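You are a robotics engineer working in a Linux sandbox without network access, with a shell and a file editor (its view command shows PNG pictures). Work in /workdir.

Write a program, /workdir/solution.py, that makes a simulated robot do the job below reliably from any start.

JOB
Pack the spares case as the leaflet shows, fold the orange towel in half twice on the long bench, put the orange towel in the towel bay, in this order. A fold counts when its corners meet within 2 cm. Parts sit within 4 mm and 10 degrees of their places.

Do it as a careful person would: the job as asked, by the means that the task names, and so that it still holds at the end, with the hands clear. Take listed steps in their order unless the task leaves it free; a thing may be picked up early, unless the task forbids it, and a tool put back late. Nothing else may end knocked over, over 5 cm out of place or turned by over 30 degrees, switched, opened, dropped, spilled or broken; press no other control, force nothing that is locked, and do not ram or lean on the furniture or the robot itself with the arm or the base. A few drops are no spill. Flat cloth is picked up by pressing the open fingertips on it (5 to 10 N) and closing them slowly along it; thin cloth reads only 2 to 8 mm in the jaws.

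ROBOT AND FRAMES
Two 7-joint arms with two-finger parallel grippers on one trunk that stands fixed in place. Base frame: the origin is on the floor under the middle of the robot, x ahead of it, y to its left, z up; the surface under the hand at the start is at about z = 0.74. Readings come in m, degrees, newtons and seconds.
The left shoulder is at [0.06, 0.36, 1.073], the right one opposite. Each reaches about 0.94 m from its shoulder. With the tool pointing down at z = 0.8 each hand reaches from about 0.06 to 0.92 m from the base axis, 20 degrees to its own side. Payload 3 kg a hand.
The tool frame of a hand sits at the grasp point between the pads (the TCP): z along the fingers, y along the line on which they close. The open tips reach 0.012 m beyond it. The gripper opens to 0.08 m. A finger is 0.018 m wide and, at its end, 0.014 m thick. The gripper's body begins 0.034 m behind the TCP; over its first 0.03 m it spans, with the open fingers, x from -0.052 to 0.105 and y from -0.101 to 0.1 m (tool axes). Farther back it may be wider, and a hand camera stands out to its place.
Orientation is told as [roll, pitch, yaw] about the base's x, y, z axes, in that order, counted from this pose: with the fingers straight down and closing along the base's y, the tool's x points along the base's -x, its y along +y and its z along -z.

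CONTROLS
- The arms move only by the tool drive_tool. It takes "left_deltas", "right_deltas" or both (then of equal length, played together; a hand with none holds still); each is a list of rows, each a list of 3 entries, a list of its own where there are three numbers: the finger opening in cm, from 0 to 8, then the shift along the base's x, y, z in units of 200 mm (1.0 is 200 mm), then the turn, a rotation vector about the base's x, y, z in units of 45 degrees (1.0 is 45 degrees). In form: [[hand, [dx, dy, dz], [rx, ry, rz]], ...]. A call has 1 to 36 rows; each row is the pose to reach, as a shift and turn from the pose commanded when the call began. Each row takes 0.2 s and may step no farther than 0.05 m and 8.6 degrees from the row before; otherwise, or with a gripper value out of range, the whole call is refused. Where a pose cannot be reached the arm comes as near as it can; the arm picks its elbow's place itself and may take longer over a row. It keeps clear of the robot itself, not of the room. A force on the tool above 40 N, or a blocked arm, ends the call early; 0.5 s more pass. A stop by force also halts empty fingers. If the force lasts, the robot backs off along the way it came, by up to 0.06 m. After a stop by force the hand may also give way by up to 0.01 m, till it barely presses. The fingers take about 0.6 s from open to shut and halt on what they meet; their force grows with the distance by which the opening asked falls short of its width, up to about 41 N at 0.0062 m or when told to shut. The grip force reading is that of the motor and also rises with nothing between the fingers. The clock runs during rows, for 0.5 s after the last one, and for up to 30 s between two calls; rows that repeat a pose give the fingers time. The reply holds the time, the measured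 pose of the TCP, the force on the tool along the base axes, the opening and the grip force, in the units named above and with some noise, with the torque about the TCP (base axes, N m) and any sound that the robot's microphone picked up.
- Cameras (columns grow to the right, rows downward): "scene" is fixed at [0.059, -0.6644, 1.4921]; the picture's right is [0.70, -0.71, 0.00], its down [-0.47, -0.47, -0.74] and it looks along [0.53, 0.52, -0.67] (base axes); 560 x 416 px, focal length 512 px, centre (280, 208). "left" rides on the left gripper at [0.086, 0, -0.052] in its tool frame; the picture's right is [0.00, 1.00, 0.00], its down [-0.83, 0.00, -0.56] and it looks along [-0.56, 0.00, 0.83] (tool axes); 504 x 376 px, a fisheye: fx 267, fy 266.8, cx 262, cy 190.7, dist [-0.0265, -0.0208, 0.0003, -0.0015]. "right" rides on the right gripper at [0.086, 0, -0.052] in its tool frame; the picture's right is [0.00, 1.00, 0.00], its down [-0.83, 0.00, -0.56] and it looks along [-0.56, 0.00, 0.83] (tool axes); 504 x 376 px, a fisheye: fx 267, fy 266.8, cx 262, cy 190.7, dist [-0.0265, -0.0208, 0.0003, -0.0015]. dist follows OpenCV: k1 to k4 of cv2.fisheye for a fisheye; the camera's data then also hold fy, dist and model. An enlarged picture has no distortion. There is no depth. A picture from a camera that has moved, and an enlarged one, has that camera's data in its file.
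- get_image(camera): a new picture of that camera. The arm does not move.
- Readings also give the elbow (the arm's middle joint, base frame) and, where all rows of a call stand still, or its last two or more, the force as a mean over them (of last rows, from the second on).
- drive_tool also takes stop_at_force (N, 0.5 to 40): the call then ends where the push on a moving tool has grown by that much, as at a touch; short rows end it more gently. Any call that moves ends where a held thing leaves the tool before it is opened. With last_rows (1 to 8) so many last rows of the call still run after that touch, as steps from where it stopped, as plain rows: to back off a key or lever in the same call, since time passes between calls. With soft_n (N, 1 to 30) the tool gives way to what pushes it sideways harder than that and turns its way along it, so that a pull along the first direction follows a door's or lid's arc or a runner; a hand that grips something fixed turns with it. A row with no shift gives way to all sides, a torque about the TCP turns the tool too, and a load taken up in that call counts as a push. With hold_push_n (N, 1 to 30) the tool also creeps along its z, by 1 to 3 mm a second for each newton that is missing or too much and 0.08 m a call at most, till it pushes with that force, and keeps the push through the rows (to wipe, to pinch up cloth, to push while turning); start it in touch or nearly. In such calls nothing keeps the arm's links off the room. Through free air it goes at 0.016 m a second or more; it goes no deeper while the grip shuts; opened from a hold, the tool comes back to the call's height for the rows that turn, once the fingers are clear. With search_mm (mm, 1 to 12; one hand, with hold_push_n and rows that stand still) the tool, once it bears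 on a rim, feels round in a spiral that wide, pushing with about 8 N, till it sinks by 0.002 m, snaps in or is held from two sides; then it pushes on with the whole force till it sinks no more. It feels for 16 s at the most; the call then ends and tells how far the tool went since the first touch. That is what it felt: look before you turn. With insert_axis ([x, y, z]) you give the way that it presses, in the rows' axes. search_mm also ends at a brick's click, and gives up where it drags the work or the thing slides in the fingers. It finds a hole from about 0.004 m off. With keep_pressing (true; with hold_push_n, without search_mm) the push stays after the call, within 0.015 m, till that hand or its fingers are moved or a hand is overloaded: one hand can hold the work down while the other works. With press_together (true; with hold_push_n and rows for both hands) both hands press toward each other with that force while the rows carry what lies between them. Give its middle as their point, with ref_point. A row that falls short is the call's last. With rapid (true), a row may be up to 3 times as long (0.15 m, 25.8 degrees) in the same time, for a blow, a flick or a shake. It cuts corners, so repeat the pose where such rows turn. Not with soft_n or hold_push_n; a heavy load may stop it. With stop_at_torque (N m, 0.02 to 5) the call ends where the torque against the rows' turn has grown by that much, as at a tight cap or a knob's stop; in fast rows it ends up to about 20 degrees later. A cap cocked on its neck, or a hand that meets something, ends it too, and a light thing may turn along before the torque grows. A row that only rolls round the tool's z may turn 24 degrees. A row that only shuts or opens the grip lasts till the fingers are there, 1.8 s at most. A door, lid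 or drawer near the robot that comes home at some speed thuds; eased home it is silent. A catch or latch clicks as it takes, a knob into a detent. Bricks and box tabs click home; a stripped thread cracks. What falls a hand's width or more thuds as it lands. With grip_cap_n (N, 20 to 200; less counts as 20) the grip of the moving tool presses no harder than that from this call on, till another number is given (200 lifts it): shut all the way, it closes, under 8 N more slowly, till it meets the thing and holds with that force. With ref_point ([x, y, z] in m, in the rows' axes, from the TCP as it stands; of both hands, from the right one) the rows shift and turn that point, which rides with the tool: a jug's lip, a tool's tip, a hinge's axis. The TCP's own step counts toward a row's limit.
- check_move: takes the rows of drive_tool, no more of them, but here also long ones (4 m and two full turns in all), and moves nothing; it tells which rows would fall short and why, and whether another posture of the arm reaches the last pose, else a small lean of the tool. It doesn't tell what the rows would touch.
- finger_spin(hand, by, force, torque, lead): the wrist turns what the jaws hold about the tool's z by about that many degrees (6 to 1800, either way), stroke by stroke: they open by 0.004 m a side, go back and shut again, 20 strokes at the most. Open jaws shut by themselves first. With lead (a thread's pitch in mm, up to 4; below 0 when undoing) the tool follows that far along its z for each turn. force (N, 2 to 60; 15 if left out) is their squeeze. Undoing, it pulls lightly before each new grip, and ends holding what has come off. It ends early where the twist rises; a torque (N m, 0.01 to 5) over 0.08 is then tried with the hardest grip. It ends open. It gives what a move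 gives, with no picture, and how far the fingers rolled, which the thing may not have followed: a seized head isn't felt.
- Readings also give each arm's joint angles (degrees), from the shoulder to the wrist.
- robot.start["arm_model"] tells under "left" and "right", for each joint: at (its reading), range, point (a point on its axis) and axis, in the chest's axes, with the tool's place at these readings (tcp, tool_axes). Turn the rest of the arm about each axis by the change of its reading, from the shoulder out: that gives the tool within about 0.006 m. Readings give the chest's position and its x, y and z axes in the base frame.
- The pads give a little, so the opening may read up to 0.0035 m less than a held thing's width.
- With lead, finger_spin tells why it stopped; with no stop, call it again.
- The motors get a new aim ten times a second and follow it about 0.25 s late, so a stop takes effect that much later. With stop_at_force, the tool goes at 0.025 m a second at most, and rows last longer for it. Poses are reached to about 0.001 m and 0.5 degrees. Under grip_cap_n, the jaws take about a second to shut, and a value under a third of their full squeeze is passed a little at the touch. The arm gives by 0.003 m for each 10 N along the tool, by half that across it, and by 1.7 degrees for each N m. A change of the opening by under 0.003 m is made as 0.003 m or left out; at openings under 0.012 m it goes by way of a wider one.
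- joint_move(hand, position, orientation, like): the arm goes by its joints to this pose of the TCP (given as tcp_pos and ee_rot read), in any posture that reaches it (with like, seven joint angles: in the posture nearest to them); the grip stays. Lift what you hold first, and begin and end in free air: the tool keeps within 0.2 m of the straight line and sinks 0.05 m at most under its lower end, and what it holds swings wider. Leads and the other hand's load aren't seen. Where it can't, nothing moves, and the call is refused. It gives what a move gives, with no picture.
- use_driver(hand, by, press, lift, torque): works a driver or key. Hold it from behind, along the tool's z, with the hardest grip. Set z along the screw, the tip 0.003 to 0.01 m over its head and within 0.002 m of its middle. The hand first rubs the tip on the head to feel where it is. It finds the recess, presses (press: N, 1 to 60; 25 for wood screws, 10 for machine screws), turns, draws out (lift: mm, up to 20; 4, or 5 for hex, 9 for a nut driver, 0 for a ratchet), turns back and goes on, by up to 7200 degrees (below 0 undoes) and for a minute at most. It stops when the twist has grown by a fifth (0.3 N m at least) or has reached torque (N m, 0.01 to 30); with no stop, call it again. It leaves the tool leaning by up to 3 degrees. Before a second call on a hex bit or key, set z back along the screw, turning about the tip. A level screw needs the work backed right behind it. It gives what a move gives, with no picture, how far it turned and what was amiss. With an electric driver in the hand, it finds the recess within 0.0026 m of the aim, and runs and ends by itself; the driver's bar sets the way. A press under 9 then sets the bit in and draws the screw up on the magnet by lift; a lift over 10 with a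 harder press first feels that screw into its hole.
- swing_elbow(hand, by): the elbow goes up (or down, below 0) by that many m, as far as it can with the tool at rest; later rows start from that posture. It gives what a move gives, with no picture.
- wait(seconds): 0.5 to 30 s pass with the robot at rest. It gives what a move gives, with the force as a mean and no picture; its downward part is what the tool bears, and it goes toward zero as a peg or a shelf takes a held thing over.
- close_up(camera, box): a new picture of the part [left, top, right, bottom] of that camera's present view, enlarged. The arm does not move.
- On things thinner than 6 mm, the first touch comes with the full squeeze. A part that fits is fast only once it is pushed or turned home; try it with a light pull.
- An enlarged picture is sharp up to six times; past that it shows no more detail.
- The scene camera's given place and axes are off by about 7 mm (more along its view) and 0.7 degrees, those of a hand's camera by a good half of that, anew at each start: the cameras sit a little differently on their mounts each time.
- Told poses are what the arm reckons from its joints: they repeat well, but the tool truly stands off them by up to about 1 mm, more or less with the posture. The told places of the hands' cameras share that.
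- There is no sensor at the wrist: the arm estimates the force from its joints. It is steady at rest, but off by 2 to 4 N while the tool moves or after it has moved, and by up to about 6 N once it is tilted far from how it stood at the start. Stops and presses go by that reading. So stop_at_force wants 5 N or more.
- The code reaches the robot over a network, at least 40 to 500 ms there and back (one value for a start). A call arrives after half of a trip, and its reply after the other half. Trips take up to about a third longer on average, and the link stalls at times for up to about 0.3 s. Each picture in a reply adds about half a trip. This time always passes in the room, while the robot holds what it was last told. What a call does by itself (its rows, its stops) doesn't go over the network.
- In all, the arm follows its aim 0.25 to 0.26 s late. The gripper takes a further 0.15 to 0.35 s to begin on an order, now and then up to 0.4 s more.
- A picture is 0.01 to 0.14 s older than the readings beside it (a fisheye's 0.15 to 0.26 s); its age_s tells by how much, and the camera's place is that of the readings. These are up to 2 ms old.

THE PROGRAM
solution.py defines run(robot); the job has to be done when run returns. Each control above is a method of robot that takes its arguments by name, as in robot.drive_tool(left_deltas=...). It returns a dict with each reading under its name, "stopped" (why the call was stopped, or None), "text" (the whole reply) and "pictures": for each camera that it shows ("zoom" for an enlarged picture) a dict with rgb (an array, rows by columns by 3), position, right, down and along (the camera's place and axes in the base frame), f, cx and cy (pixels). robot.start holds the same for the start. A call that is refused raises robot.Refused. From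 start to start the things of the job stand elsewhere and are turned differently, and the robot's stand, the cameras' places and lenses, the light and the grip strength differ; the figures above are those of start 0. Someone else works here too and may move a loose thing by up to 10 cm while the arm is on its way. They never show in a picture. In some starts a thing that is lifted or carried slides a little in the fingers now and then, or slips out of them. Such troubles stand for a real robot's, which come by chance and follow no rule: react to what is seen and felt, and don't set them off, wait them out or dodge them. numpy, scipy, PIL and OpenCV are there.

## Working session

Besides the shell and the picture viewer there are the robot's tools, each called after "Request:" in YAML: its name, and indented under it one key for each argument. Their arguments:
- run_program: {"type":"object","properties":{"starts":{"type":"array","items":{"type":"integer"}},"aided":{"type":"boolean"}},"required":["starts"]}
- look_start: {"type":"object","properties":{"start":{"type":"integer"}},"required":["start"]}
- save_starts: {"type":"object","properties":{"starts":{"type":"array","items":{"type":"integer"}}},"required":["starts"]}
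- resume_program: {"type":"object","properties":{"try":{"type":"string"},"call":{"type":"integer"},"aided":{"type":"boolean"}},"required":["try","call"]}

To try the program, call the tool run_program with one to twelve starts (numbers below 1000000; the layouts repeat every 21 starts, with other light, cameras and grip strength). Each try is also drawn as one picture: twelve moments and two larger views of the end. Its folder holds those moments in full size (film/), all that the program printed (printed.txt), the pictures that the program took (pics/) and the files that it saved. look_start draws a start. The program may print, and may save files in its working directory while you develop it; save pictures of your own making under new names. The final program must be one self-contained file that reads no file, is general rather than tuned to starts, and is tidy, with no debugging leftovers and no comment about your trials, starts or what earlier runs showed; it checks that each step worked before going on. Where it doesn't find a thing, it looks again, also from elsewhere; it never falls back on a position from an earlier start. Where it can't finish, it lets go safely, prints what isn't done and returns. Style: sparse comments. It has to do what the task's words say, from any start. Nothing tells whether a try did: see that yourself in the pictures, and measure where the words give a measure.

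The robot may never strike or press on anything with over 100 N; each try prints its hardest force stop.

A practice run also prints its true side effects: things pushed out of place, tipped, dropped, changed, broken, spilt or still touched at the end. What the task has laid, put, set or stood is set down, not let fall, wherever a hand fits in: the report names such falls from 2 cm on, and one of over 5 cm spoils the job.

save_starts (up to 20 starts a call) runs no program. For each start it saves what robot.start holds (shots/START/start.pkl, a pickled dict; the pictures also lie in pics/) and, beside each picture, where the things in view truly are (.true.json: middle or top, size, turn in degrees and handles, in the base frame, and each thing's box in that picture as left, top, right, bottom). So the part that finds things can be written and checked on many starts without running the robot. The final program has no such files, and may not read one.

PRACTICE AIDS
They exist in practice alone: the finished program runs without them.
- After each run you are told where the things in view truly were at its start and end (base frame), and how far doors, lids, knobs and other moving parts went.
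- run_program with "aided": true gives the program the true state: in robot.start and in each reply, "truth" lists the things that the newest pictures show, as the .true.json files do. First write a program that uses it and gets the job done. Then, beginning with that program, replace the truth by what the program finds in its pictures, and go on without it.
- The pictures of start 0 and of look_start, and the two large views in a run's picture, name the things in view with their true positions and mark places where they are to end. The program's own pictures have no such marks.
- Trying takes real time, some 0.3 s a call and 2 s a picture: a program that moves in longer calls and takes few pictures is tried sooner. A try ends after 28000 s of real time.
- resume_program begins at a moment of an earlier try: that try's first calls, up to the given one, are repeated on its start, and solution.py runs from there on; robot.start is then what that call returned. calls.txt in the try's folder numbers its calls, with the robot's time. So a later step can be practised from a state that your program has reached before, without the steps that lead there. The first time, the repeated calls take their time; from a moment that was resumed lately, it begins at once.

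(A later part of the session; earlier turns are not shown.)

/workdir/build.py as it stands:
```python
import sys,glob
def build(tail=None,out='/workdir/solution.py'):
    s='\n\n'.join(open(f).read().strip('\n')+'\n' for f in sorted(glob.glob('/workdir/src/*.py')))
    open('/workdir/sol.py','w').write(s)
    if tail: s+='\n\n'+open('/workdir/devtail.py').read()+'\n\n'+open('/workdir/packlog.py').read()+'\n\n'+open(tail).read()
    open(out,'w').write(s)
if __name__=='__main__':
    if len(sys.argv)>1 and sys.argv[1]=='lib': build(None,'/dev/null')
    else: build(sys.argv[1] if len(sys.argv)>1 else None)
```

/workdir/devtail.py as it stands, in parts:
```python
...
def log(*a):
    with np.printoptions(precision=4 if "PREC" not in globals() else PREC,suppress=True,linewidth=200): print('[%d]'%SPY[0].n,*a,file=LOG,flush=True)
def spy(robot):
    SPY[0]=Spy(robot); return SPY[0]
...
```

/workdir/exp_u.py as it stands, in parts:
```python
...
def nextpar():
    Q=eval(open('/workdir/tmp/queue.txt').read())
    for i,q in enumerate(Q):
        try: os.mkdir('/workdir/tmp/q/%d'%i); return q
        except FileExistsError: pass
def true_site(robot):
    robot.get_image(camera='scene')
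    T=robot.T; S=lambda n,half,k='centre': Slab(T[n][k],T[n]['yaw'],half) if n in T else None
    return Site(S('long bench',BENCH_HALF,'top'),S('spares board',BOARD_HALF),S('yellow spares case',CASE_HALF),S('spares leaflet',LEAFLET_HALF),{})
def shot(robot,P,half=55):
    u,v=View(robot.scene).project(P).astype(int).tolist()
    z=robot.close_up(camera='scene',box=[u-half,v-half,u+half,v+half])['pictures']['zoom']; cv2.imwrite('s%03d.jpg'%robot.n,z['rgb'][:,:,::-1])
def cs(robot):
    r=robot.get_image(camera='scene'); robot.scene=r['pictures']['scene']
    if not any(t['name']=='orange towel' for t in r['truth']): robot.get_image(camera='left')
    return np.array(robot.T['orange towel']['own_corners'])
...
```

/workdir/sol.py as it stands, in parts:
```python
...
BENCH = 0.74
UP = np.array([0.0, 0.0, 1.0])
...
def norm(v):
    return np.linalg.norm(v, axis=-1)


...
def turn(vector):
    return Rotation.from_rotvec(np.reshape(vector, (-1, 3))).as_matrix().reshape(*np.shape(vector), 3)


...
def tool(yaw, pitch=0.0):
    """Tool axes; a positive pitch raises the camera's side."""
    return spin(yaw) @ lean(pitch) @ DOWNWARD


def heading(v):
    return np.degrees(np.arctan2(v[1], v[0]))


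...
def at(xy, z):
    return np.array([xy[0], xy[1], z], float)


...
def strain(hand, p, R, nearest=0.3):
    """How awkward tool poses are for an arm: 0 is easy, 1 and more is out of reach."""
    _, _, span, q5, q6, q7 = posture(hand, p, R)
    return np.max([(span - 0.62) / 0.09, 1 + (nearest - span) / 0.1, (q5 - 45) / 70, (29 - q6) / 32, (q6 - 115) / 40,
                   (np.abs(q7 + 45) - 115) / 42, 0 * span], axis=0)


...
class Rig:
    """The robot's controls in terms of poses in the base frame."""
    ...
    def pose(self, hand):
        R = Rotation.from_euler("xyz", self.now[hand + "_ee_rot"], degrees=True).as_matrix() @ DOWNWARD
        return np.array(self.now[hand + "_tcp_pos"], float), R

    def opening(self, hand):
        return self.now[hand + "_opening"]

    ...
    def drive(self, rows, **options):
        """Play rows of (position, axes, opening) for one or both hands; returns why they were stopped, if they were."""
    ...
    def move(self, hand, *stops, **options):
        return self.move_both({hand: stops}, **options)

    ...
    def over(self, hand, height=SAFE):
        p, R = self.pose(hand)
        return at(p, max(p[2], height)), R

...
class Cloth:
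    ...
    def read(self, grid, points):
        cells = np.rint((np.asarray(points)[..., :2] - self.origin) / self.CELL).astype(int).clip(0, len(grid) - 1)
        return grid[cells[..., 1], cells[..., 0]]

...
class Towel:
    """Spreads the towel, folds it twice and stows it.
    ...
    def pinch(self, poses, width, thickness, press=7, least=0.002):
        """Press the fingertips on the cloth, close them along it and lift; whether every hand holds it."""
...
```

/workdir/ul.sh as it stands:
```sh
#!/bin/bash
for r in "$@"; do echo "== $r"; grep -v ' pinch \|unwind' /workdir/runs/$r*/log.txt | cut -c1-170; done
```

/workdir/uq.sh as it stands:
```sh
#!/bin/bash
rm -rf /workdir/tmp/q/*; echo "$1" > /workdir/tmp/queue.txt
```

```bash
cd /workdir && ./ul.sh 076; cat runs/076_start9/drive.txt | cut -c1-200 | head -30; ls runs/076_start9
```

```text
== 076
[6] start (0 0 0) (11 4 4) (14 3 12) (0 -3 21) MAX 15 tips-centre [66. 62.  0.] 0.0799
[6] {'drag': (-0.024, 0), 'go': 5}
[10]   lift True [('r', [0.53, 0.082], 0.0165)]
[12]  hang (10 58 -57) (16 64 -52) (31 63 -46) (35 50 -21) MAX 26 tips-centre [ 23.  58. -22.] 0.0165
[14]  down z=41 (24 58 -38) (45 60 -26) (50 57 -16) (39 46 -7) MAX 26 tips-centre [36. 53. -6.] 0.0162
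[15]    z 33.800000000000054
[17] END (0 0 0) (42 24 0) (49 24 9) (36 14 21) MAX 54 tips-centre [ 40.  58. -12.] 0.0783
[18] {'drag': (-0.024, 0), 'go': 8}
[22]   lift True [('r', [0.539, 0.032], 0.0235)]
[24]  hang (8 50 -16) (26 58 -39) (38 57 -34) (32 51 -12) MAX 30 tips-centre [ 25.  49. -23.] 0.0235
[26]  down z=40 (8 49 -16) (27 57 -37) (38 55 -34) (32 50 -12) MAX 30 tips-centre [ 26.  49. -22.] 0.0235
[27]    z 16.70000000000005
[29] END (0 0 0) (32 6 0) (40 18 2) (26 12 23) MAX 43 tips-centre [ 32.  55. -16.] 0.0775
[30] {'drag': (-0.024, 0), 'go': 3}
[34]   lift True [('r', [0.535, 0.018], 0.0251)]
[36]  hang (3 47 -20) (17 55 -22) (28 61 -20) (27 60 13) MAX 28 tips-centre [ 20.  54. -19.] 0.0251
[38]  down z=40 (3 47 -20) (17 55 -21) (28 60 -20) (27 59 14) MAX 28 tips-centre [ 21.  53. -19.] 0.0251
[39]    z 15.900000000000025
[41] END (0 0 0) (14 7 1) (51 13 1) (41 14 35) MAX 52 tips-centre [ 24.  56. -14.] 0.0783
[42] {'drag': (-0.024, 0), 'go': 0}
[46]   lift True [('r', [0.537, 0.027], 0.0221)]
[48]  hang (6 44 -18) (7 46 -27) (45 50 -24) (36 54 4) MAX 39 tips-centre [ 22.  48. -25.] 0.0221
[50]  down z=41 (6 44 -19) (7 46 -28) (45 49 -25) (36 54 3) MAX 39 tips-centre [ 22.  47. -25.] 0.0221
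[53] END (0 0 0) (14 9 0) (76 7 2) (60 6 13) MAX 76 tips-centre [ 30.  62. -13.] 0.0799
7 366.4 14 [('r', 27, [0.5304, 0.0825, 0.797], [-0.1, -0.1, -179.7], [-0.6, 0.4, -1.5], 0.0799, 0.1, [0.0, 54.9, 48.9, 100.8, -52.9, 50.5, -106.8])] {}  
8 368.8 20 [('r', 4, [0.5303, 0.0826, 0.7682], [-0.1, 0.0, -179.8], [1.5, 0.5, 2.9], 0.0799, 0.0, [1.8, 57.6, 46.3, 99.6, -54.6, 48.3, -106.0])] {'stop_at_force': 6} stopped in row 3 (right hand): the
9 373.7 42 [('r', 18, [0.5309, 0.0841, 0.7659], [0.0, 0.2, 179.7], [0.1, 1.6, 10.8], 0.0173, 33.0, [2.4, 57.8, 45.8, 99.1, -54.6, 48.2, -105.4])] {'hold_push_n': 10}  
10 375.1 48 [('r', 3, [0.5299, 0.0816, 0.7852], [-0.2, -0.3, -179.9], [0.7, -0.4, -1.8], 0.0165, 29.7, [0.8, 55.7, 47.5, 100.6, -53.0, 49.2, -106.6])] {}  
11 377.1 56 [('r', 6, [0.54, 0.0204, 0.8702], [0.0, 0.3, -180.0], [0.3, -0.1, -0.8], 0.0165, 30.0, [-12.8, 43.6, 56.0, 110.8, -47.0, 51.8, -112.4])] {}  
13 379.6 65 [('r', 7, [0.5409, 0.0197, 0.7811], [0.1, 0.0, -179.8], [0.1, -0.6, 2.3], 0.0162, 29.5, [-6.5, 52.0, 46.9, 108.0, -53.9, 45.5, -109.4])] {}  
15 408.7 152 [('r', 14, [0.5396, 0.0204, 0.7738], [0.2, -0.3, -179.8], [0.7, -1.7, 2.3], 0.0783, 0.0, [-5.8, 52.7, 46.2, 107.6, -54.1, 45.2, -109.2])] {'hold_push_n': 5}  
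16 410.1 157 [('r', 3, [0.5395, 0.0198, 0.8997], [0.2, -0.2, -179.8], [0.4, 0.4, -1.1], 0.0783, 0.1, [-13.8, 40.1, 57.7, 110.7, -42.5, 53.9, -115.1])] {}  
19 412.6 161 [('r', 5, [0.5389, 0.0327, 0.797], [-0.1, 0.0, 179.8], [0.5, -0.3, 0.3], 0.0783, 0.0, [-5.5, 50.8, 47.8, 107.3, -52.0, 46.7, -109.1])] {}  
20 415.2 168 [('r', 4, [0.5393, 0.0325, 0.7656], [-0.2, 0.1, 179.8], [0.4, 1.0, 2.8], 0.0783, 0.4, [-3.4, 53.8, 44.8, 106.0, -54.2, 44.2, -108.1])] {'stop_at_force': 6} stopped in row 4 (right hand): 
21 421.3 202 [('r', 18, [0.5394, 0.0334, 0.7639], [-0.3, 0.2, -179.7], [-0.6, -0.1, 10.6], 0.0248, 32.2, [-3.1, 54.0, 44.5, 105.8, -54.4, 44.0, -108.4])] {'hold_push_n': 10}  
22 422.7 211 [('r', 3, [0.5395, 0.0316, 0.7833], [0.1, -0.1, 179.7], [1.6, -0.6, -0.9], 0.0235, 29.1, [-4.3, 51.8, 46.1, 106.8, -52.4, 45.6, -109.0])] {}  
23 424.4 220 [('r', 5, [0.5396, 0.0195, 0.8702], [0.3, -0.2, -179.9], [0.6, 2.1, 0.3], 0.0235, 28.4, [-11.3, 42.2, 54.1, 110.7, -44.4, 51.2, -114.0])] {}  
25 427.0 238 [('r', 7, [0.5402, 0.0211, 0.7804], [-0.1, 0.0, 180.0], [-0.8, 1.0, 0.2], 0.0235, 28.3, [-5.5, 51.4, 45.8, 108.1, -52.8, 44.5, -109.5])] {}  
27 432.7 265 [('r', 14, [0.5405, 0.0215, 0.7567], [0.2, 0.1, -179.9], [-0.2, 0.3, 6.6], 0.0775, 0.0, [-3.4, 53.7, 43.4, 106.7, -54.5, 43.2, -108.7])] {'hold_push_n': 8}  
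28 434.2 269 [('r', 3, [0.5399, 0.0202, 0.8964], [-0.1, 0.1, -179.9], [-0.7, -0.3, -1.8], 0.0775, 0.1, [-12.7, 39.4, 56.1, 111.1, -41.7, 52.4, -115.4])] {}  
31 436.9 273 [('r', 5, [0.5352, 0.018, 0.7968], [-0.1, 0.0, -179.9], [1.2, -1.0, 0.6], 0.0775, 0.0, [-6.7, 48.6, 47.0, 110.3, -51.1, 44.7, -110.0])] {}  
32 439.8 280 [('r', 4, [0.5354, 0.0198, 0.7576], [0.1, 0.1, -179.9], [1.4, -0.7, 2.1], 0.0775, 0.0, [-3.4, 52.7, 43.0, 108.0, -54.1, 42.3, -108.5])] {'stop_at_force': 6} stopped in row 4 (right hand):
33 444.3 300 [('r', 18, [0.536, 0.0192, 0.7566], [0.1, 0.4, 179.8], [-0.5, -1.2, 9.3], 0.0257, 31.7, [-3.2, 52.6, 42.7, 108.1, -54.4, 41.8, -107.9])] {'hold_push_n': 10}  
34 445.6 308 [('r', 3, [0.5351, 0.0184, 0.777], [0.1, -0.3, 179.8], [0.9, -0.2, -1.6], 0.0251, 30.2, [-4.9, 50.5, 44.8, 109.2, -52.0, 43.6, -109.4])] {}  
35 447.4 317 [('r', 5, [0.5407, 0.02, 0.8705], [0.0, 0.1, -179.7], [0.2, 0.9, -3.0], 0.0251, 30.8, [-10.6, 41.5, 53.1, 111.0, -43.6, 50.2, -114.6])] {}  
37 449.9 332 [('r', 7, [0.5391, 0.0199, 0.7803], [0.0, 0.0, 179.8], [0.3, 0.9, -0.7], 0.0251, 30.5, [-5.0, 50.7, 45.2, 108.5, -52.2, 44.1, -109.5])] {}  
39 457.3 379 [('r', 14, [0.5395, 0.0201, 0.7559], [-0.2, -0.2, 179.8], [0.7, 1.0, 0.4], 0.0783, 0.0, [-3.4, 53.3, 42.9, 107.2, -53.7, 42.4, -108.9])] {'hold_push_n': 3}  
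40 458.8 384 [('r', 4, [0.5389, 0.0193, 0.8999], [-0.2, -0.1, 179.8], [1.6, -1.8, -0.7], 0.0783, 0.0, [-12.8, 38.6, 56.0, 111.4, -40.6, 52.3, -115.7])] {}  
43 461.5 389 [('r', 5, [0.5376, 0.0276, 0.7966], [0.3, 0.0, -179.7], [1.1, -0.9, -1.3], 0.0783, 0.0, [-4.7, 49.2, 46.3, 108.3, -50.4, 45.7, -110.3])] {}  
44 464.4 397 [('r', 4, [0.5376, 0.0275, 0.7557], [-0.4, -0.1, 179.9], [0.7, -0.4, 0.4], 0.0783, 0.1, [-2.3, 53.5, 42.5, 106.6, -53.3, 42.1, -108.8])] {'stop_at_force': 6} stopped in row 4 (right hand)
45 470.5 423 [('r', 18, [0.5378, 0.0287, 0.7552], [-0.8, 0.2, -179.9], [-0.7, 2.1, 9.3], 0.024, 29.3, [-2.1, 53.4, 42.3, 106.7, -53.5, 41.4, -108.7])] {'hold_push_n': 10}  
46 472.4 435 [('r', 3, [0.5372, 0.0277, 0.7748], [0.6, -0.3, 179.6], [0.2, 0.4, -2.1], 0.0221, 30.4, [-2.8, 51.2, 43.9, 107.2, -51.2, 44.4, -109.4])] {}  
47 474.1 444 [('r', 5, [0.5398, 0.02, 0.8703], [0.1, 0.0, -179.9], [1.4, 0.7, -1.0], 0.0221, 30.3, [-10.0, 41.0, 52.4, 111.0, -42.8, 50.0, -114.8])] {}  
49 476.6 461 [('r', 7, [0.5403, 0.02, 0.7809], [0.1, 0.1, -179.9], [1.0, 0.8, -1.1], 0.0221, 29.8, [-3.6, 49.7, 43.5, 108.5, -50.3, 43.2, -110.9])] {}  
calls.txt
drive.txt
film
film.png
log.txt
parts.pkl
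pics
printed.txt
s018.jpg
s030.jpg
s042.jpg
s054.jpg
solution.py
views.pkl
```

```bash
cd /workdir && ./ul.sh 074 | grep -v lift; python3 - <<'E'
import cv2,numpy as np,glob
fs=sorted(glob.glob('runs/076_start9/s0*.jpg'))+sorted(glob.glob('runs/074_start9/s0*.jpg'))[:4]
print(fs)
ims=[cv2.resize(cv2.imread(f),(330,330)) for f in fs]
while len(ims)%4: ims.append(np.zeros_like(ims[0]))
cv2.imwrite('tmp/o.png',np.vstack([np.hstack(ims[i:i+4]) for i in range(0,len(ims),4)]))
E
```

```text
== 074
[6] start (0 0 0) (11 4 4) (14 3 12) (0 -3 21) MAX 15 tips-centre [66. 62.  0.] 0.0799
[6] {'axis': 'v', 'pic': 1}
[12]  hang (56 18 -58) (67 25 -50) (72 36 -39) (53 34 -19) MAX 24 tips-centre [ 61.  28. -22.] 0.0167
[16]  down z=37 (55 37 -34) (64 44 -31) (69 45 -25) (53 33 -16) MAX 20 tips-centre [ 60.  40. -13.] 0.0165
[19] END (0 0 0) (10 6 4) (16 5 11) (0 -8 18) MAX 20 tips-centre [64. 57. -6.] 0.0797
[19] {'axis': 'u', 'pic': 1, 'drag': (-0.02, 0)}
[25]  hang (14 57 -60) (21 60 -59) (34 59 -51) (31 46 -25) MAX 20 tips-centre [ 27.  57. -28.] 0.0173
[29]  down z=37 (38 55 -34) (47 58 -29) (52 57 -23) (34 44 -17) MAX 21 tips-centre [ 44.  55. -11.] 0.0173
[32] END (0 0 0) (9 4 5) (13 4 13) (0 -6 18) MAX 16 tips-centre [60. 60. -6.] 0.0799
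[32] {'axis': 'v', 'drag': (-0.01, -0.015)}
[38]  hang (56 25 -53) (65 27 -45) (70 33 -32) (52 31 -13) MAX 18 tips-centre [ 59.  29. -21.] 0.0203
[41]  down z=36 (55 38 -33) (65 38 -29) (69 37 -24) (54 28 -13) MAX 17 tips-centre [ 58.  34. -12.] 0.0203
[44] END (0 0 0) (10 -1 4) (15 0 10) (1 -13 17) MAX 19 tips-centre [59. 52. -9.] 0.0799
[44] {'axis': 'u', 'du': 0.012, 'dv': 0.02, 'pic': 1}
[50]  hang (13 33 -33) (22 34 -28) (28 34 -24) (14 23 -4) MAX 17 tips-centre [22. 51. -0.] 0.0165
[54]  down z=42 (16 37 -22) (25 34 -24) (30 33 -21) (14 23 -4) MAX 18 tips-centre [23. 53. -4.] 0.0165
[57] END (0 0 0) (10 -2 -2) (16 0 5) (-2 -5 27) MAX 18 tips-centre [40. 55. -5.] 0.0797
[57] {'axis': 'd', 'du': 0.015, 'dv': 0.015, 'pic': 1}
[63]  hang (-6 29 -26) (-1 29 -24) (4 26 -21) (2 29 33) MAX 10 tips-centre [ 9. 33. 14.] 0.017
[67]  down z=37 (-6 29 -25) (-1 28 -24) (4 26 -21) (2 28 32) MAX 10 tips-centre [10. 35.  3.] 0.017
[70] END (0 0 0) (9 2 -6) (22 0 -3) (11 -6 34) MAX 22 tips-centre [22. 55. -8.] 0.0799
['runs/076_start9/s018.jpg', 'runs/076_start9/s030.jpg', 'runs/076_start9/s042.jpg', 'runs/076_start9/s054.jpg', 'runs/074_start9/s013.jpg', 'runs/074_start9/s026.jpg', 'runs/074_start9/s051.jpg', 'runs/074_start9/s064.jpg']
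```

View /workdir/tmp/o.png

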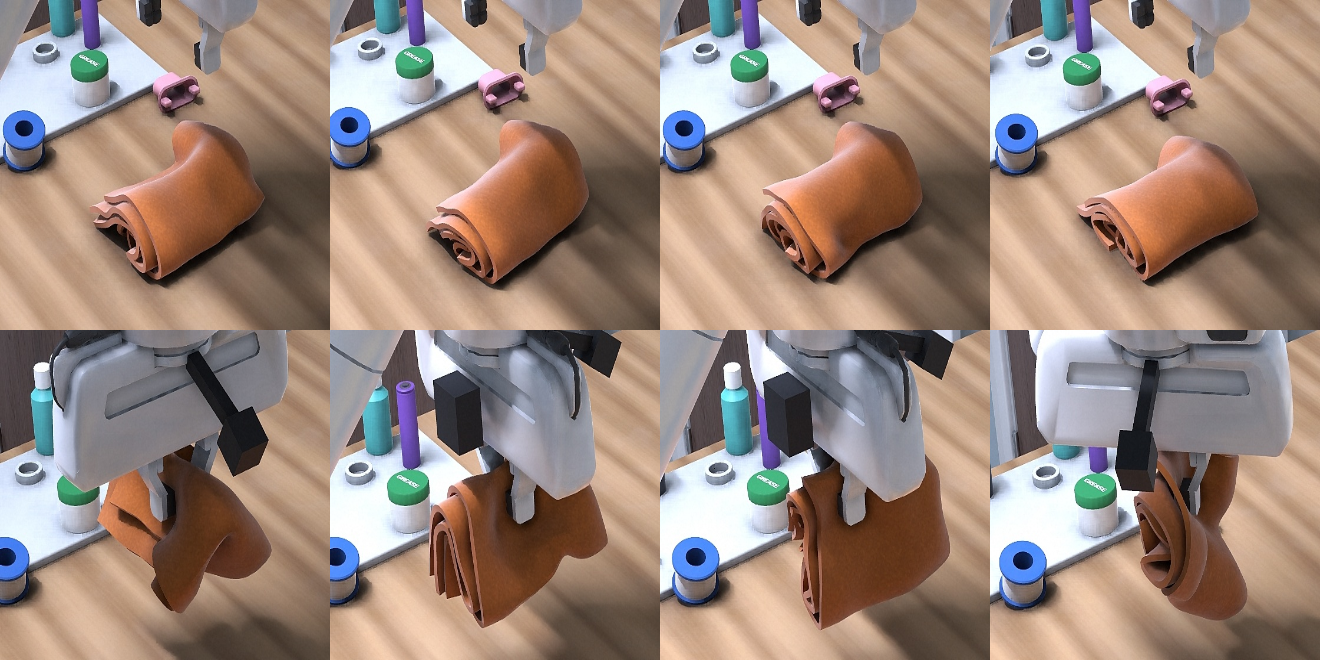

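```bash
cd /workdir && cat > exp_s2.py <<'E'
exec(open('/workdir/exp_u.py').read().split('class Strip')[0])
S0=dict(du=-.025,dv=0,w=.08,press=10,roll=0,end_roll=0,low=.036,slide=.015,wo=.07,fwd=0,pic=1)
def frame(robot):
    C=cs(robot); T=robot.T['orange towel']; return C,np.array(T['centre'])
def run(robot):
    robot=spy(robot); rig=Rig(robot); site=true_site(robot); site.towel=np.zeros((1,3)); Towel.find_home=lambda s:(0,0); tw=Towel(rig,site)
    u,v=np.array([0,1.,0]),np.array([-1.,0,0]); F=np.array([u,v,UP]).T
    C,c=frame(robot); order=np.argsort(C[:,2]); hand='right'
    def st(tag,ref=None):
        C,c=frame(robot); Q=(C[order]-(C[order[0]] if ref is None else ref))@F*1000
        log(tag,' '.join('(%d %d %d)'%tuple(np.round(q)) for q in Q),'MAX %d'%norm(Q[:,None,:2]-Q[:,:2]).max(),'tips-centre',((C.mean(0)-c)@F*1000).round(),'c',((c-home)@F*1000).round(),rig.opening(hand)); return c,norm(Q[:,None,:2]-Q[:,:2]).max()
    home=np.array([.54,.04,BENCH]); c,m=st('start'); assert m<25
    for d in nextpar():
        q={**S0,**d}; log(d); off=q['du']*u+q['dv']*v
        R0=min((tool(heading(u)+k) for k in (90,-90)),key=lambda R: strain(hand,c[None],R[None])[0])
        rolled=lambda a: turn(np.radians(a)*np.cross(UP,u))@R0
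        R=rolled(q['roll']); p=at(c+off,BENCH+.018)
        if not tw.pinch({hand:(p,R)},q['w'],.024,q['press'],.005): log('missed'); continue
        H=.057-q['du']; g=at(home+off,BENCH); S=H+q['slide']; Re=rolled(q['end_roll'])
        rig.move(hand,(at(p+.4*H*u,BENCH+.8*H),R),(at(p+.8*H*u,BENCH+H+.04),R0),(g+S*u+(H+.03)*UP,R0),rest=2); st(' hang',rig.pose(hand)[0])
        if q['pic']>1: shot(robot,rig.pose(hand)[0]-.03*UP,45)
        low=q['low']
        rig.move(hand,(g+S*u+(H+.005)*UP,R0),(g+.55*S*u+(low+.7*(H-low))*UP,R0),(g+.2*S*u+(low+.25*(H-low))*UP,Re),(g+low*UP,Re),pace=.6); st(' down z=%.0f'%((rig.pose(hand)[0][2]-BENCH)*1000),rig.pose(hand)[0])
        if q['pic']>1: shot(robot,rig.pose(hand)[0]-.01*UP,45)
        ops=np.r_[np.linspace(.024,q['wo'],5),q['wo'],q['wo']]; sh=np.r_[0,(ops[:-1]-.016)/(q['wo']-.016)]
        rig.drive({hand:[(g+low*UP-t*q['fwd']*u+t*q.get('up',0)*UP,Re,o) for t,o in zip(sh,ops)]}); rig.move(hand,rig.over(hand))
        c,m=st('END')
        if q['pic']: shot(robot,c,45)
        if m>35: break
E
cat > tmp/sm.py <<'E'
import cv2,numpy as np,glob,sys
fs=sorted(glob.glob('runs/%s*/s[0-9]*.jpg'%sys.argv[1])); n=int(sys.argv[2]) if len(sys.argv)>2 else 3; s=int(sys.argv[3]) if len(sys.argv)>3 else 280
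ims=[cv2.resize(cv2.imread(f),(s,s)) for f in fs]
while len(ims)%n: ims.append(np.zeros_like(ims[0]))
cv2.imwrite('tmp/o.png',np.vstack([np.hstack(ims[i:i+n]) for i in range(0,len(ims),n)]))
E
./uq.sh "[[dict(du=-.022,pic=2),dict(du=-.04,w=.07,roll=-15,pic=2,low=.03,wo=.06)]]" && python3 build.py exp_s2.py
```

```text
(no output)
```

Request:
resume_program:
  try: "072_start9"
  call: 153
  aided: true

```text
start 9: the program ran to its end; ended at 411 s after 34 calls; force stops 0; side effects: none; picture: runs/077_start9/film.png
truly, at the start (base frame, m): yellow spares case middle [0.558, -0.391, 0.755], turned 151.0 degrees; green grease pot middle [0.566, 0.243, 0.764], turned -78.0 degrees; orange seal pot middle [0.381, 0.262, 0.768], turned 109.0 degrees; blue line spool middle [0.468, 0.208, 0.758], turned 162.0 degrees; teal defog bottle middle [0.602, 0.368, 0.782], turned -58.0 degrees; marker beacon middle [0.501, 0.358, 0.779], turned -4.0 degrees; black valve stopper middle [0.367, 0.369, 0.763], turned -6.0 degrees; brass valve insert middle [0.429, 0.359, 0.76], turned 31.0 degrees; pink mouthpiece middle [0.636, 0.189, 0.751], turned -3.0 degrees; purple torch battery middle [0.614, 0.323, 0.78], turned -50.0 degrees; inflator nipple middle [0.319, 0.325, 0.748], turned 18.0 degrees; orange towel middle [0.592, 0.026, 0.762], its own corners [[0.563, -0.016, 0.743], [0.512, 0.073, 0.743], [0.547, 0.085, 0.785], [0.673, -0.084, 0.743]], 29% lying open; long bench top [0.699, -0.54, 0.74], turned -90.0 degrees; towel bay top [0.519, -0.463, 0.745], turned 151.0 degrees; spares board middle [0.498, 0.3, 0.748], turned -90.0 degrees
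truly, at the end (base frame, m): yellow spares case middle [0.558, -0.391, 0.755], turned 151.0 degrees; green grease pot middle [0.566, 0.243, 0.764], turned -78.0 degrees; orange seal pot middle [0.381, 0.262, 0.768], turned 109.0 degrees; blue line spool middle [0.468, 0.208, 0.758], turned 162.0 degrees; teal defog bottle middle [0.602, 0.368, 0.782], turned -58.0 degrees; marker beacon middle [0.501, 0.358, 0.779], turned -4.0 degrees; black valve stopper middle [0.367, 0.369, 0.763], turned -6.0 degrees; brass valve insert middle [0.429, 0.359, 0.76], turned 31.0 degrees; pink mouthpiece middle [0.636, 0.189, 0.751], turned -3.0 degrees; purple torch battery middle [0.614, 0.323, 0.78], turned -50.0 degrees; inflator nipple middle [0.319, 0.325, 0.748], turned 18.0 degrees; orange towel middle [0.539, 0.026, 0.753], its own corners [[0.47, 0.092, 0.747], [0.481, 0.09, 0.743], [0.477, 0.079, 0.762], [0.472, 0.096, 0.755]], 26% lying open; long bench top [0.699, -0.54, 0.74], turned -90.0 degrees; towel bay top [0.519, -0.463, 0.745], turned 151.0 degrees; spares board middle [0.498, 0.3, 0.748], turned -90.0 degrees; spares leaflet middle [0.938, -0.09, 0.873], turned -83.0 degrees
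```

```bash
cd /workdir && ./ul.sh 077; python3 tmp/sm.py 077 3 320
```

```text
== 077
[6] start (0 0 0) (11 4 4) (14 3 12) (0 -3 21) MAX 15 tips-centre [66. 62.  0.] c [42. 10. 12.] 0.0799
[6] {'du': -0.022, 'pic': 2}
[10]   lift True [('r', [0.53, 0.06], 0.0162)]
[12]  hang (6 57 -90) (16 64 -81) (41 65 -72) (46 57 -45) MAX 39 tips-centre [ 21.  62. -45.] c [79. -1. 82.] 0.0162
[15]  down z=37 (60 57 -34) (68 66 -30) (71 64 -22) (55 56 -16) MAX 17 tips-centre [ 48.  62. -11.] c [-7. -1. 22.] 0.0162
[19] END (0 0 0) (8 8 4) (12 7 12) (-5 1 19) MAX 18 tips-centre [59. 63. -4.] c [-6. -2. 16.] 0.0702
[20] {'du': -0.04, 'w': 0.07, 'roll': -15, 'pic': 2, 'low': 0.03, 'wo': 0.06}
[24]   lift True [('r', [0.542, -0.006], 0.0157)]
[26]  hang (6 56 -93) (8 68 -88) (31 66 -84) (31 62 -58) MAX 26 tips-centre [ 13.  62. -53.] c [ 77.   1. 100.] 0.0154
[29]  down z=30 (71 56 -27) (74 67 -24) (77 67 -14) (60 61 -7) MAX 18 tips-centre [51. 61. -8.] c [-20.   2.  20.] 0.0151
[33] END (0 0 0) (2 11 4) (6 9 12) (-11 4 19) MAX 17 tips-centre [63. 64. -1.] c [-14.   1.  13.] 0.0602
```

View /workdir/tmp/o.png

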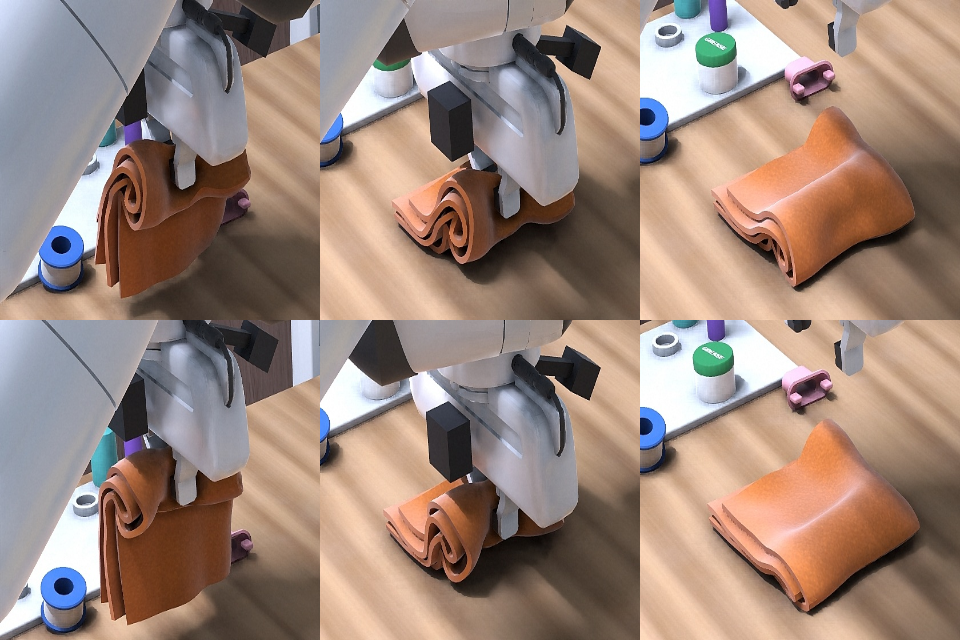

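```bash
cd /workdir && ./uq.sh "[[dict(du=-.04,w=.07,roll=-15,low=.03,wo=.06),dict(du=-.04,w=.07,roll=-15,low=.034,wo=.055,fwd=.01,slide=.025),dict(du=-.04,w=.07,roll=0,low=.03,wo=.06,end_roll=15),dict(du=-.04,dv=.015,w=.07,roll=-8,low=.03,wo=.06,end_roll=-15)]]" && python3 build.py exp_s2.py
```

```text
(no output)
```

Request:
resume_program:
  try: "072_start9"
  call: 153
  aided: true

```text
start 9: the program ran to its end; ended at 429 s after 42 calls; force stops 0; side effects: none; picture: runs/078_start9/film.png
truly, at the start (base frame, m): yellow spares case middle [0.558, -0.391, 0.755], turned 151.0 degrees; green grease pot middle [0.566, 0.243, 0.764], turned -78.0 degrees; orange seal pot middle [0.381, 0.262, 0.768], turned 109.0 degrees; blue line spool middle [0.468, 0.208, 0.758], turned 162.0 degrees; teal defog bottle middle [0.602, 0.368, 0.782], turned -58.0 degrees; marker beacon middle [0.501, 0.358, 0.779], turned -4.0 degrees; black valve stopper middle [0.367, 0.369, 0.763], turned -6.0 degrees; brass valve insert middle [0.429, 0.359, 0.76], turned 31.0 degrees; pink mouthpiece middle [0.636, 0.189, 0.751], turned -3.0 degrees; purple torch battery middle [0.614, 0.323, 0.78], turned -50.0 degrees; inflator nipple middle [0.319, 0.325, 0.748], turned 18.0 degrees; orange towel middle [0.592, 0.026, 0.762], its own corners [[0.563, -0.016, 0.743], [0.512, 0.073, 0.743], [0.547, 0.085, 0.785], [0.673, -0.084, 0.743]], 29% lying open; long bench top [0.699, -0.54, 0.74], turned -90.0 degrees; towel bay top [0.519, -0.463, 0.745], turned 151.0 degrees; spares board middle [0.498, 0.3, 0.748], turned -90.0 degrees
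truly, at the end (base frame, m): yellow spares case middle [0.558, -0.391, 0.755], turned 151.0 degrees; green grease pot middle [0.566, 0.243, 0.764], turned -78.0 degrees; orange seal pot middle [0.381, 0.262, 0.768], turned 109.0 degrees; blue line spool middle [0.468, 0.208, 0.758], turned 162.0 degrees; teal defog bottle middle [0.602, 0.368, 0.782], turned -58.0 degrees; marker beacon middle [0.501, 0.358, 0.779], turned -4.0 degrees; black valve stopper middle [0.367, 0.369, 0.763], turned -6.0 degrees; brass valve insert middle [0.429, 0.359, 0.76], turned 31.0 degrees; pink mouthpiece middle [0.636, 0.189, 0.751], turned -3.0 degrees; purple torch battery middle [0.614, 0.323, 0.78], turned -50.0 degrees; inflator nipple middle [0.319, 0.325, 0.748], turned 18.0 degrees; orange towel middle [0.543, 0.033, 0.757], its own corners [[0.459, 0.073, 0.743], [0.492, 0.049, 0.743], [0.459, 0.046, 0.753], [0.454, 0.072, 0.748]], 24% lying open; long bench top [0.699, -0.54, 0.74], turned -90.0 degrees; towel bay top [0.519, -0.463, 0.745], turned 151.0 degrees; spares board middle [0.498, 0.3, 0.748], turned -90.0 degrees; spares leaflet middle [0.938, -0.09, 0.873], turned -83.0 degrees
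```

```bash
cd /workdir && ./ul.sh 078; python3 tmp/sm.py 078 4 280
```

```text
== 078
[6] start (0 0 0) (11 4 4) (14 3 12) (0 -3 21) MAX 15 tips-centre [66. 62.  0.] c [42. 10. 12.] 0.0799
[6] {'du': -0.04, 'w': 0.07, 'roll': -15, 'low': 0.03, 'wo': 0.06}
[10]   lift True [('r', [0.53, 0.042], 0.0135)]
[12]  hang (14 54 -124) (-12 70 -100) (13 67 -101) (22 65 -73) MAX 34 tips-centre [  6.  63. -53.] c [75.  1. 81.] 0.0132
[14]  down z=31 (98 54 -28) (84 73 -28) (91 69 -16) (73 64 -8) MAX 26 tips-centre [55. 65. -5.] c [-8.  0. 16.] 0.0132
[17] END (0 0 0) (-15 19 0) (-8 16 12) (-25 12 18) MAX 27 tips-centre [59. 67. -5.] c [ 5. -1. 15.] 0.0597
[18] {'du': -0.04, 'w': 0.07, 'roll': -15, 'low': 0.034, 'wo': 0.055, 'fwd': 0.01, 'slide': 0.025}
[22]   lift True [('r', [0.541, 0.005], 0.0146)]
[24]  hang (-10 58 -103) (-2 75 -80) (22 72 -81) (29 70 -52) MAX 40 tips-centre [  6.  68. -49.] c [86.  2. 96.] 0.0143
[26]  down z=35 (73 64 -32) (61 79 -32) (69 75 -20) (49 71 -13) MAX 25 tips-centre [ 42.  70. -11.] c [-19.   2.  22.] 0.0143
[29] END (0 0 0) (-12 14 0) (-4 12 11) (-24 8 18) MAX 25 tips-centre [51. 73. -5.] c [-27.   1.  15.] 0.0551
[30] {'du': -0.04, 'w': 0.07, 'roll': 0, 'low': 0.03, 'wo': 0.06, 'end_roll': 15}
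[34]   lift True [('r', [0.539, -0.027], 0.0127)]
[36]  hang (-56 39 -124) (-8 75 -88) (10 77 -84) (25 76 -43) MAX 88 tips-centre [ -7.  69. -41.] c [73. -2. 83.] 0.0127
[38]  down z=34 (30 48 -32) (59 78 -31) (58 84 -26) (28 80 -16) MAX 45 tips-centre [ 23.  75. -10.] c [-18.  -3.  18.] 0.0124
[41] END (0 0 0) (24 33 0) (23 38 5) (-3 33 10) MAX 44 tips-centre [ 27.  77. -10.] c [-7. -3. 17.] 0.0602
```

View /workdir/tmp/o.png

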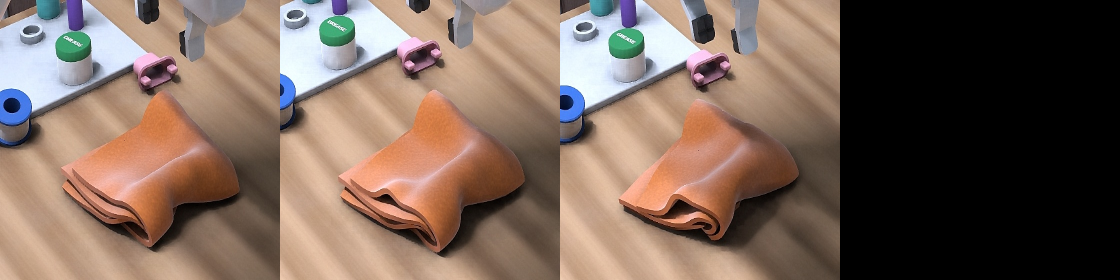

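```bash
cd /workdir && ./uq.sh "[[dict(du=-.018,dv=.015,low=.04,wo=.08,fwd=.012,slide=.015),dict(du=-.018,dv=.015,low=.046,wo=.08,fwd=.0,slide=.015),dict(du=-.018,dv=0,low=.036,wo=.08,end_roll=-15),dict(du=-.018,dv=0,low=.036,wo=.08,end_roll=15)]]" && python3 build.py exp_s2.py
```

```text
(no output)
```

Request:
resume_program:
  try: "072_start9"
  call: 153
  aided: true

```text
start 9: the program ran to its end; ended at 452 s after 54 calls; force stops 0; side effects: none; picture: runs/079_start9/film.png
truly, at the start (base frame, m): yellow spares case middle [0.558, -0.391, 0.755], turned 151.0 degrees; green grease pot middle [0.566, 0.243, 0.764], turned -78.0 degrees; orange seal pot middle [0.381, 0.262, 0.768], turned 109.0 degrees; blue line spool middle [0.468, 0.208, 0.758], turned 162.0 degrees; teal defog bottle middle [0.602, 0.368, 0.782], turned -58.0 degrees; marker beacon middle [0.501, 0.358, 0.779], turned -4.0 degrees; black valve stopper middle [0.367, 0.369, 0.763], turned -6.0 degrees; brass valve insert middle [0.429, 0.359, 0.76], turned 31.0 degrees; pink mouthpiece middle [0.636, 0.189, 0.751], turned -3.0 degrees; purple torch battery middle [0.614, 0.323, 0.78], turned -50.0 degrees; inflator nipple middle [0.319, 0.325, 0.748], turned 18.0 degrees; orange towel middle [0.592, 0.026, 0.762], its own corners [[0.563, -0.016, 0.743], [0.512, 0.073, 0.743], [0.547, 0.085, 0.785], [0.673, -0.084, 0.743]], 29% lying open; long bench top [0.699, -0.54, 0.74], turned -90.0 degrees; towel bay top [0.519, -0.463, 0.745], turned 151.0 degrees; spares board middle [0.498, 0.3, 0.748], turned -90.0 degrees
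truly, at the end (base frame, m): yellow spares case middle [0.558, -0.391, 0.755], turned 151.0 degrees; green grease pot middle [0.566, 0.243, 0.764], turned -78.0 degrees; orange seal pot middle [0.381, 0.262, 0.768], turned 109.0 degrees; blue line spool middle [0.468, 0.208, 0.758], turned 162.0 degrees; teal defog bottle middle [0.602, 0.368, 0.782], turned -58.0 degrees; marker beacon middle [0.501, 0.358, 0.779], turned -4.0 degrees; black valve stopper middle [0.367, 0.369, 0.763], turned -6.0 degrees; brass valve insert middle [0.429, 0.359, 0.76], turned 31.0 degrees; pink mouthpiece middle [0.636, 0.189, 0.751], turned -3.0 degrees; purple torch battery middle [0.614, 0.323, 0.78], turned -50.0 degrees; inflator nipple middle [0.319, 0.325, 0.748], turned 18.0 degrees; orange towel middle [0.544, 0.025, 0.756], its own corners [[0.464, 0.066, 0.745], [0.478, 0.069, 0.743], [0.477, 0.065, 0.762], [0.468, 0.078, 0.755]], 23% lying open; long bench top [0.699, -0.54, 0.74], turned -90.0 degrees; towel bay top [0.519, -0.463, 0.745], turned 151.0 degrees; spares board middle [0.498, 0.3, 0.748], turned -90.0 degrees; spares leaflet middle [0.938, -0.09, 0.873], turned -83.0 degrees
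```

```bash
cd /workdir && ./ul.sh 079; python3 tmp/sm.py 079 4 280
```

```text
== 079
[6] start (0 0 0) (11 4 4) (14 3 12) (0 -3 21) MAX 15 tips-centre [66. 62.  0.] c [42. 10. 12.] 0.0799
[6] {'du': -0.018, 'dv': 0.015, 'low': 0.04, 'wo': 0.08, 'fwd': 0.012, 'slide': 0.015}
[10]   lift True [('r', [0.515, 0.064], 0.0181)]
[12]  hang (-1 49 -73) (8 61 -64) (39 58 -54) (38 48 -30) MAX 40 tips-centre [ 17.  66. -32.] c [76.  2. 83.] 0.0181
[14]  down z=40 (44 51 -37) (41 63 -34) (48 60 -25) (38 48 -19) MAX 15 tips-centre [ 34.  68. -13.] c [-9.  3. 24.] 0.0181
[17] END (0 0 0) (-3 12 3) (5 7 12) (-6 -3 19) MAX 15 tips-centre [52. 68. -5.] c [-14.   3.  16.] 0.0799
[18] {'du': -0.018, 'dv': 0.015, 'low': 0.046, 'wo': 0.08, 'fwd': 0.0, 'slide': 0.015}
[22]   lift True [('r', [0.522, 0.008], 0.0184)]
[24]  hang (6 45 -70) (8 54 -64) (30 56 -58) (32 47 -33) MAX 26 tips-centre [ 13.  65. -40.] c [78.  1. 89.] 0.0184
[26]  down z=47 (39 47 -44) (37 59 -41) (44 56 -35) (31 47 -28) MAX 15 tips-centre [ 29.  66. -25.] c [-9.  2. 35.] 0.0184
[29] END (0 0 0) (0 12 3) (7 9 13) (-6 -1 19) MAX 16 tips-centre [55. 69. -3.] c [-22.  -2.  15.] 0.0799
[30] {'du': -0.018, 'dv': 0, 'low': 0.036, 'wo': 0.08, 'end_roll': -15}
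[34]   lift True [('r', [0.542, 0.0], 0.0192)]
[36]  hang (3 61 -72) (6 69 -63) (27 70 -58) (30 60 -32) MAX 27 tips-centre [ 12.  66. -39.] c [76. -1. 88.] 0.0189
[38]  down z=36 (53 61 -33) (49 73 -30) (54 71 -22) (41 60 -16) MAX 17 tips-centre [ 37.  67. -16.] c [-6. -1. 27.] 0.0186
[41] END (0 0 0) (-4 12 3) (1 9 12) (-11 0 18) MAX 15 tips-centre [46. 68. -9.] c [-7. -1. 20.] 0.0799
[42] {'du': -0.018, 'dv': 0, 'low': 0.036, 'wo': 0.08, 'end_roll': 15}
[46]   lift True [('r', [0.541, 0.015], 0.0186)]
[48]  hang (0 58 -60) (-1 71 -51) (20 69 -48) (30 53 -29) MAX 35 tips-centre [ 10.  65. -36.] c [74. -2. 94.] 0.0186
[50]  down z=37 (27 57 -34) (23 73 -34) (37 67 -25) (35 50 -20) MAX 25 tips-centre [ 26.  65. -22.] c [-13.  -2.  31.] 0.0184
[53] END (0 0 0) (-3 14 2) (9 10 12) (-4 1 19) MAX 15 tips-centre [45. 72. -5.] c [-15.  -4.  16.] 0.0799
```

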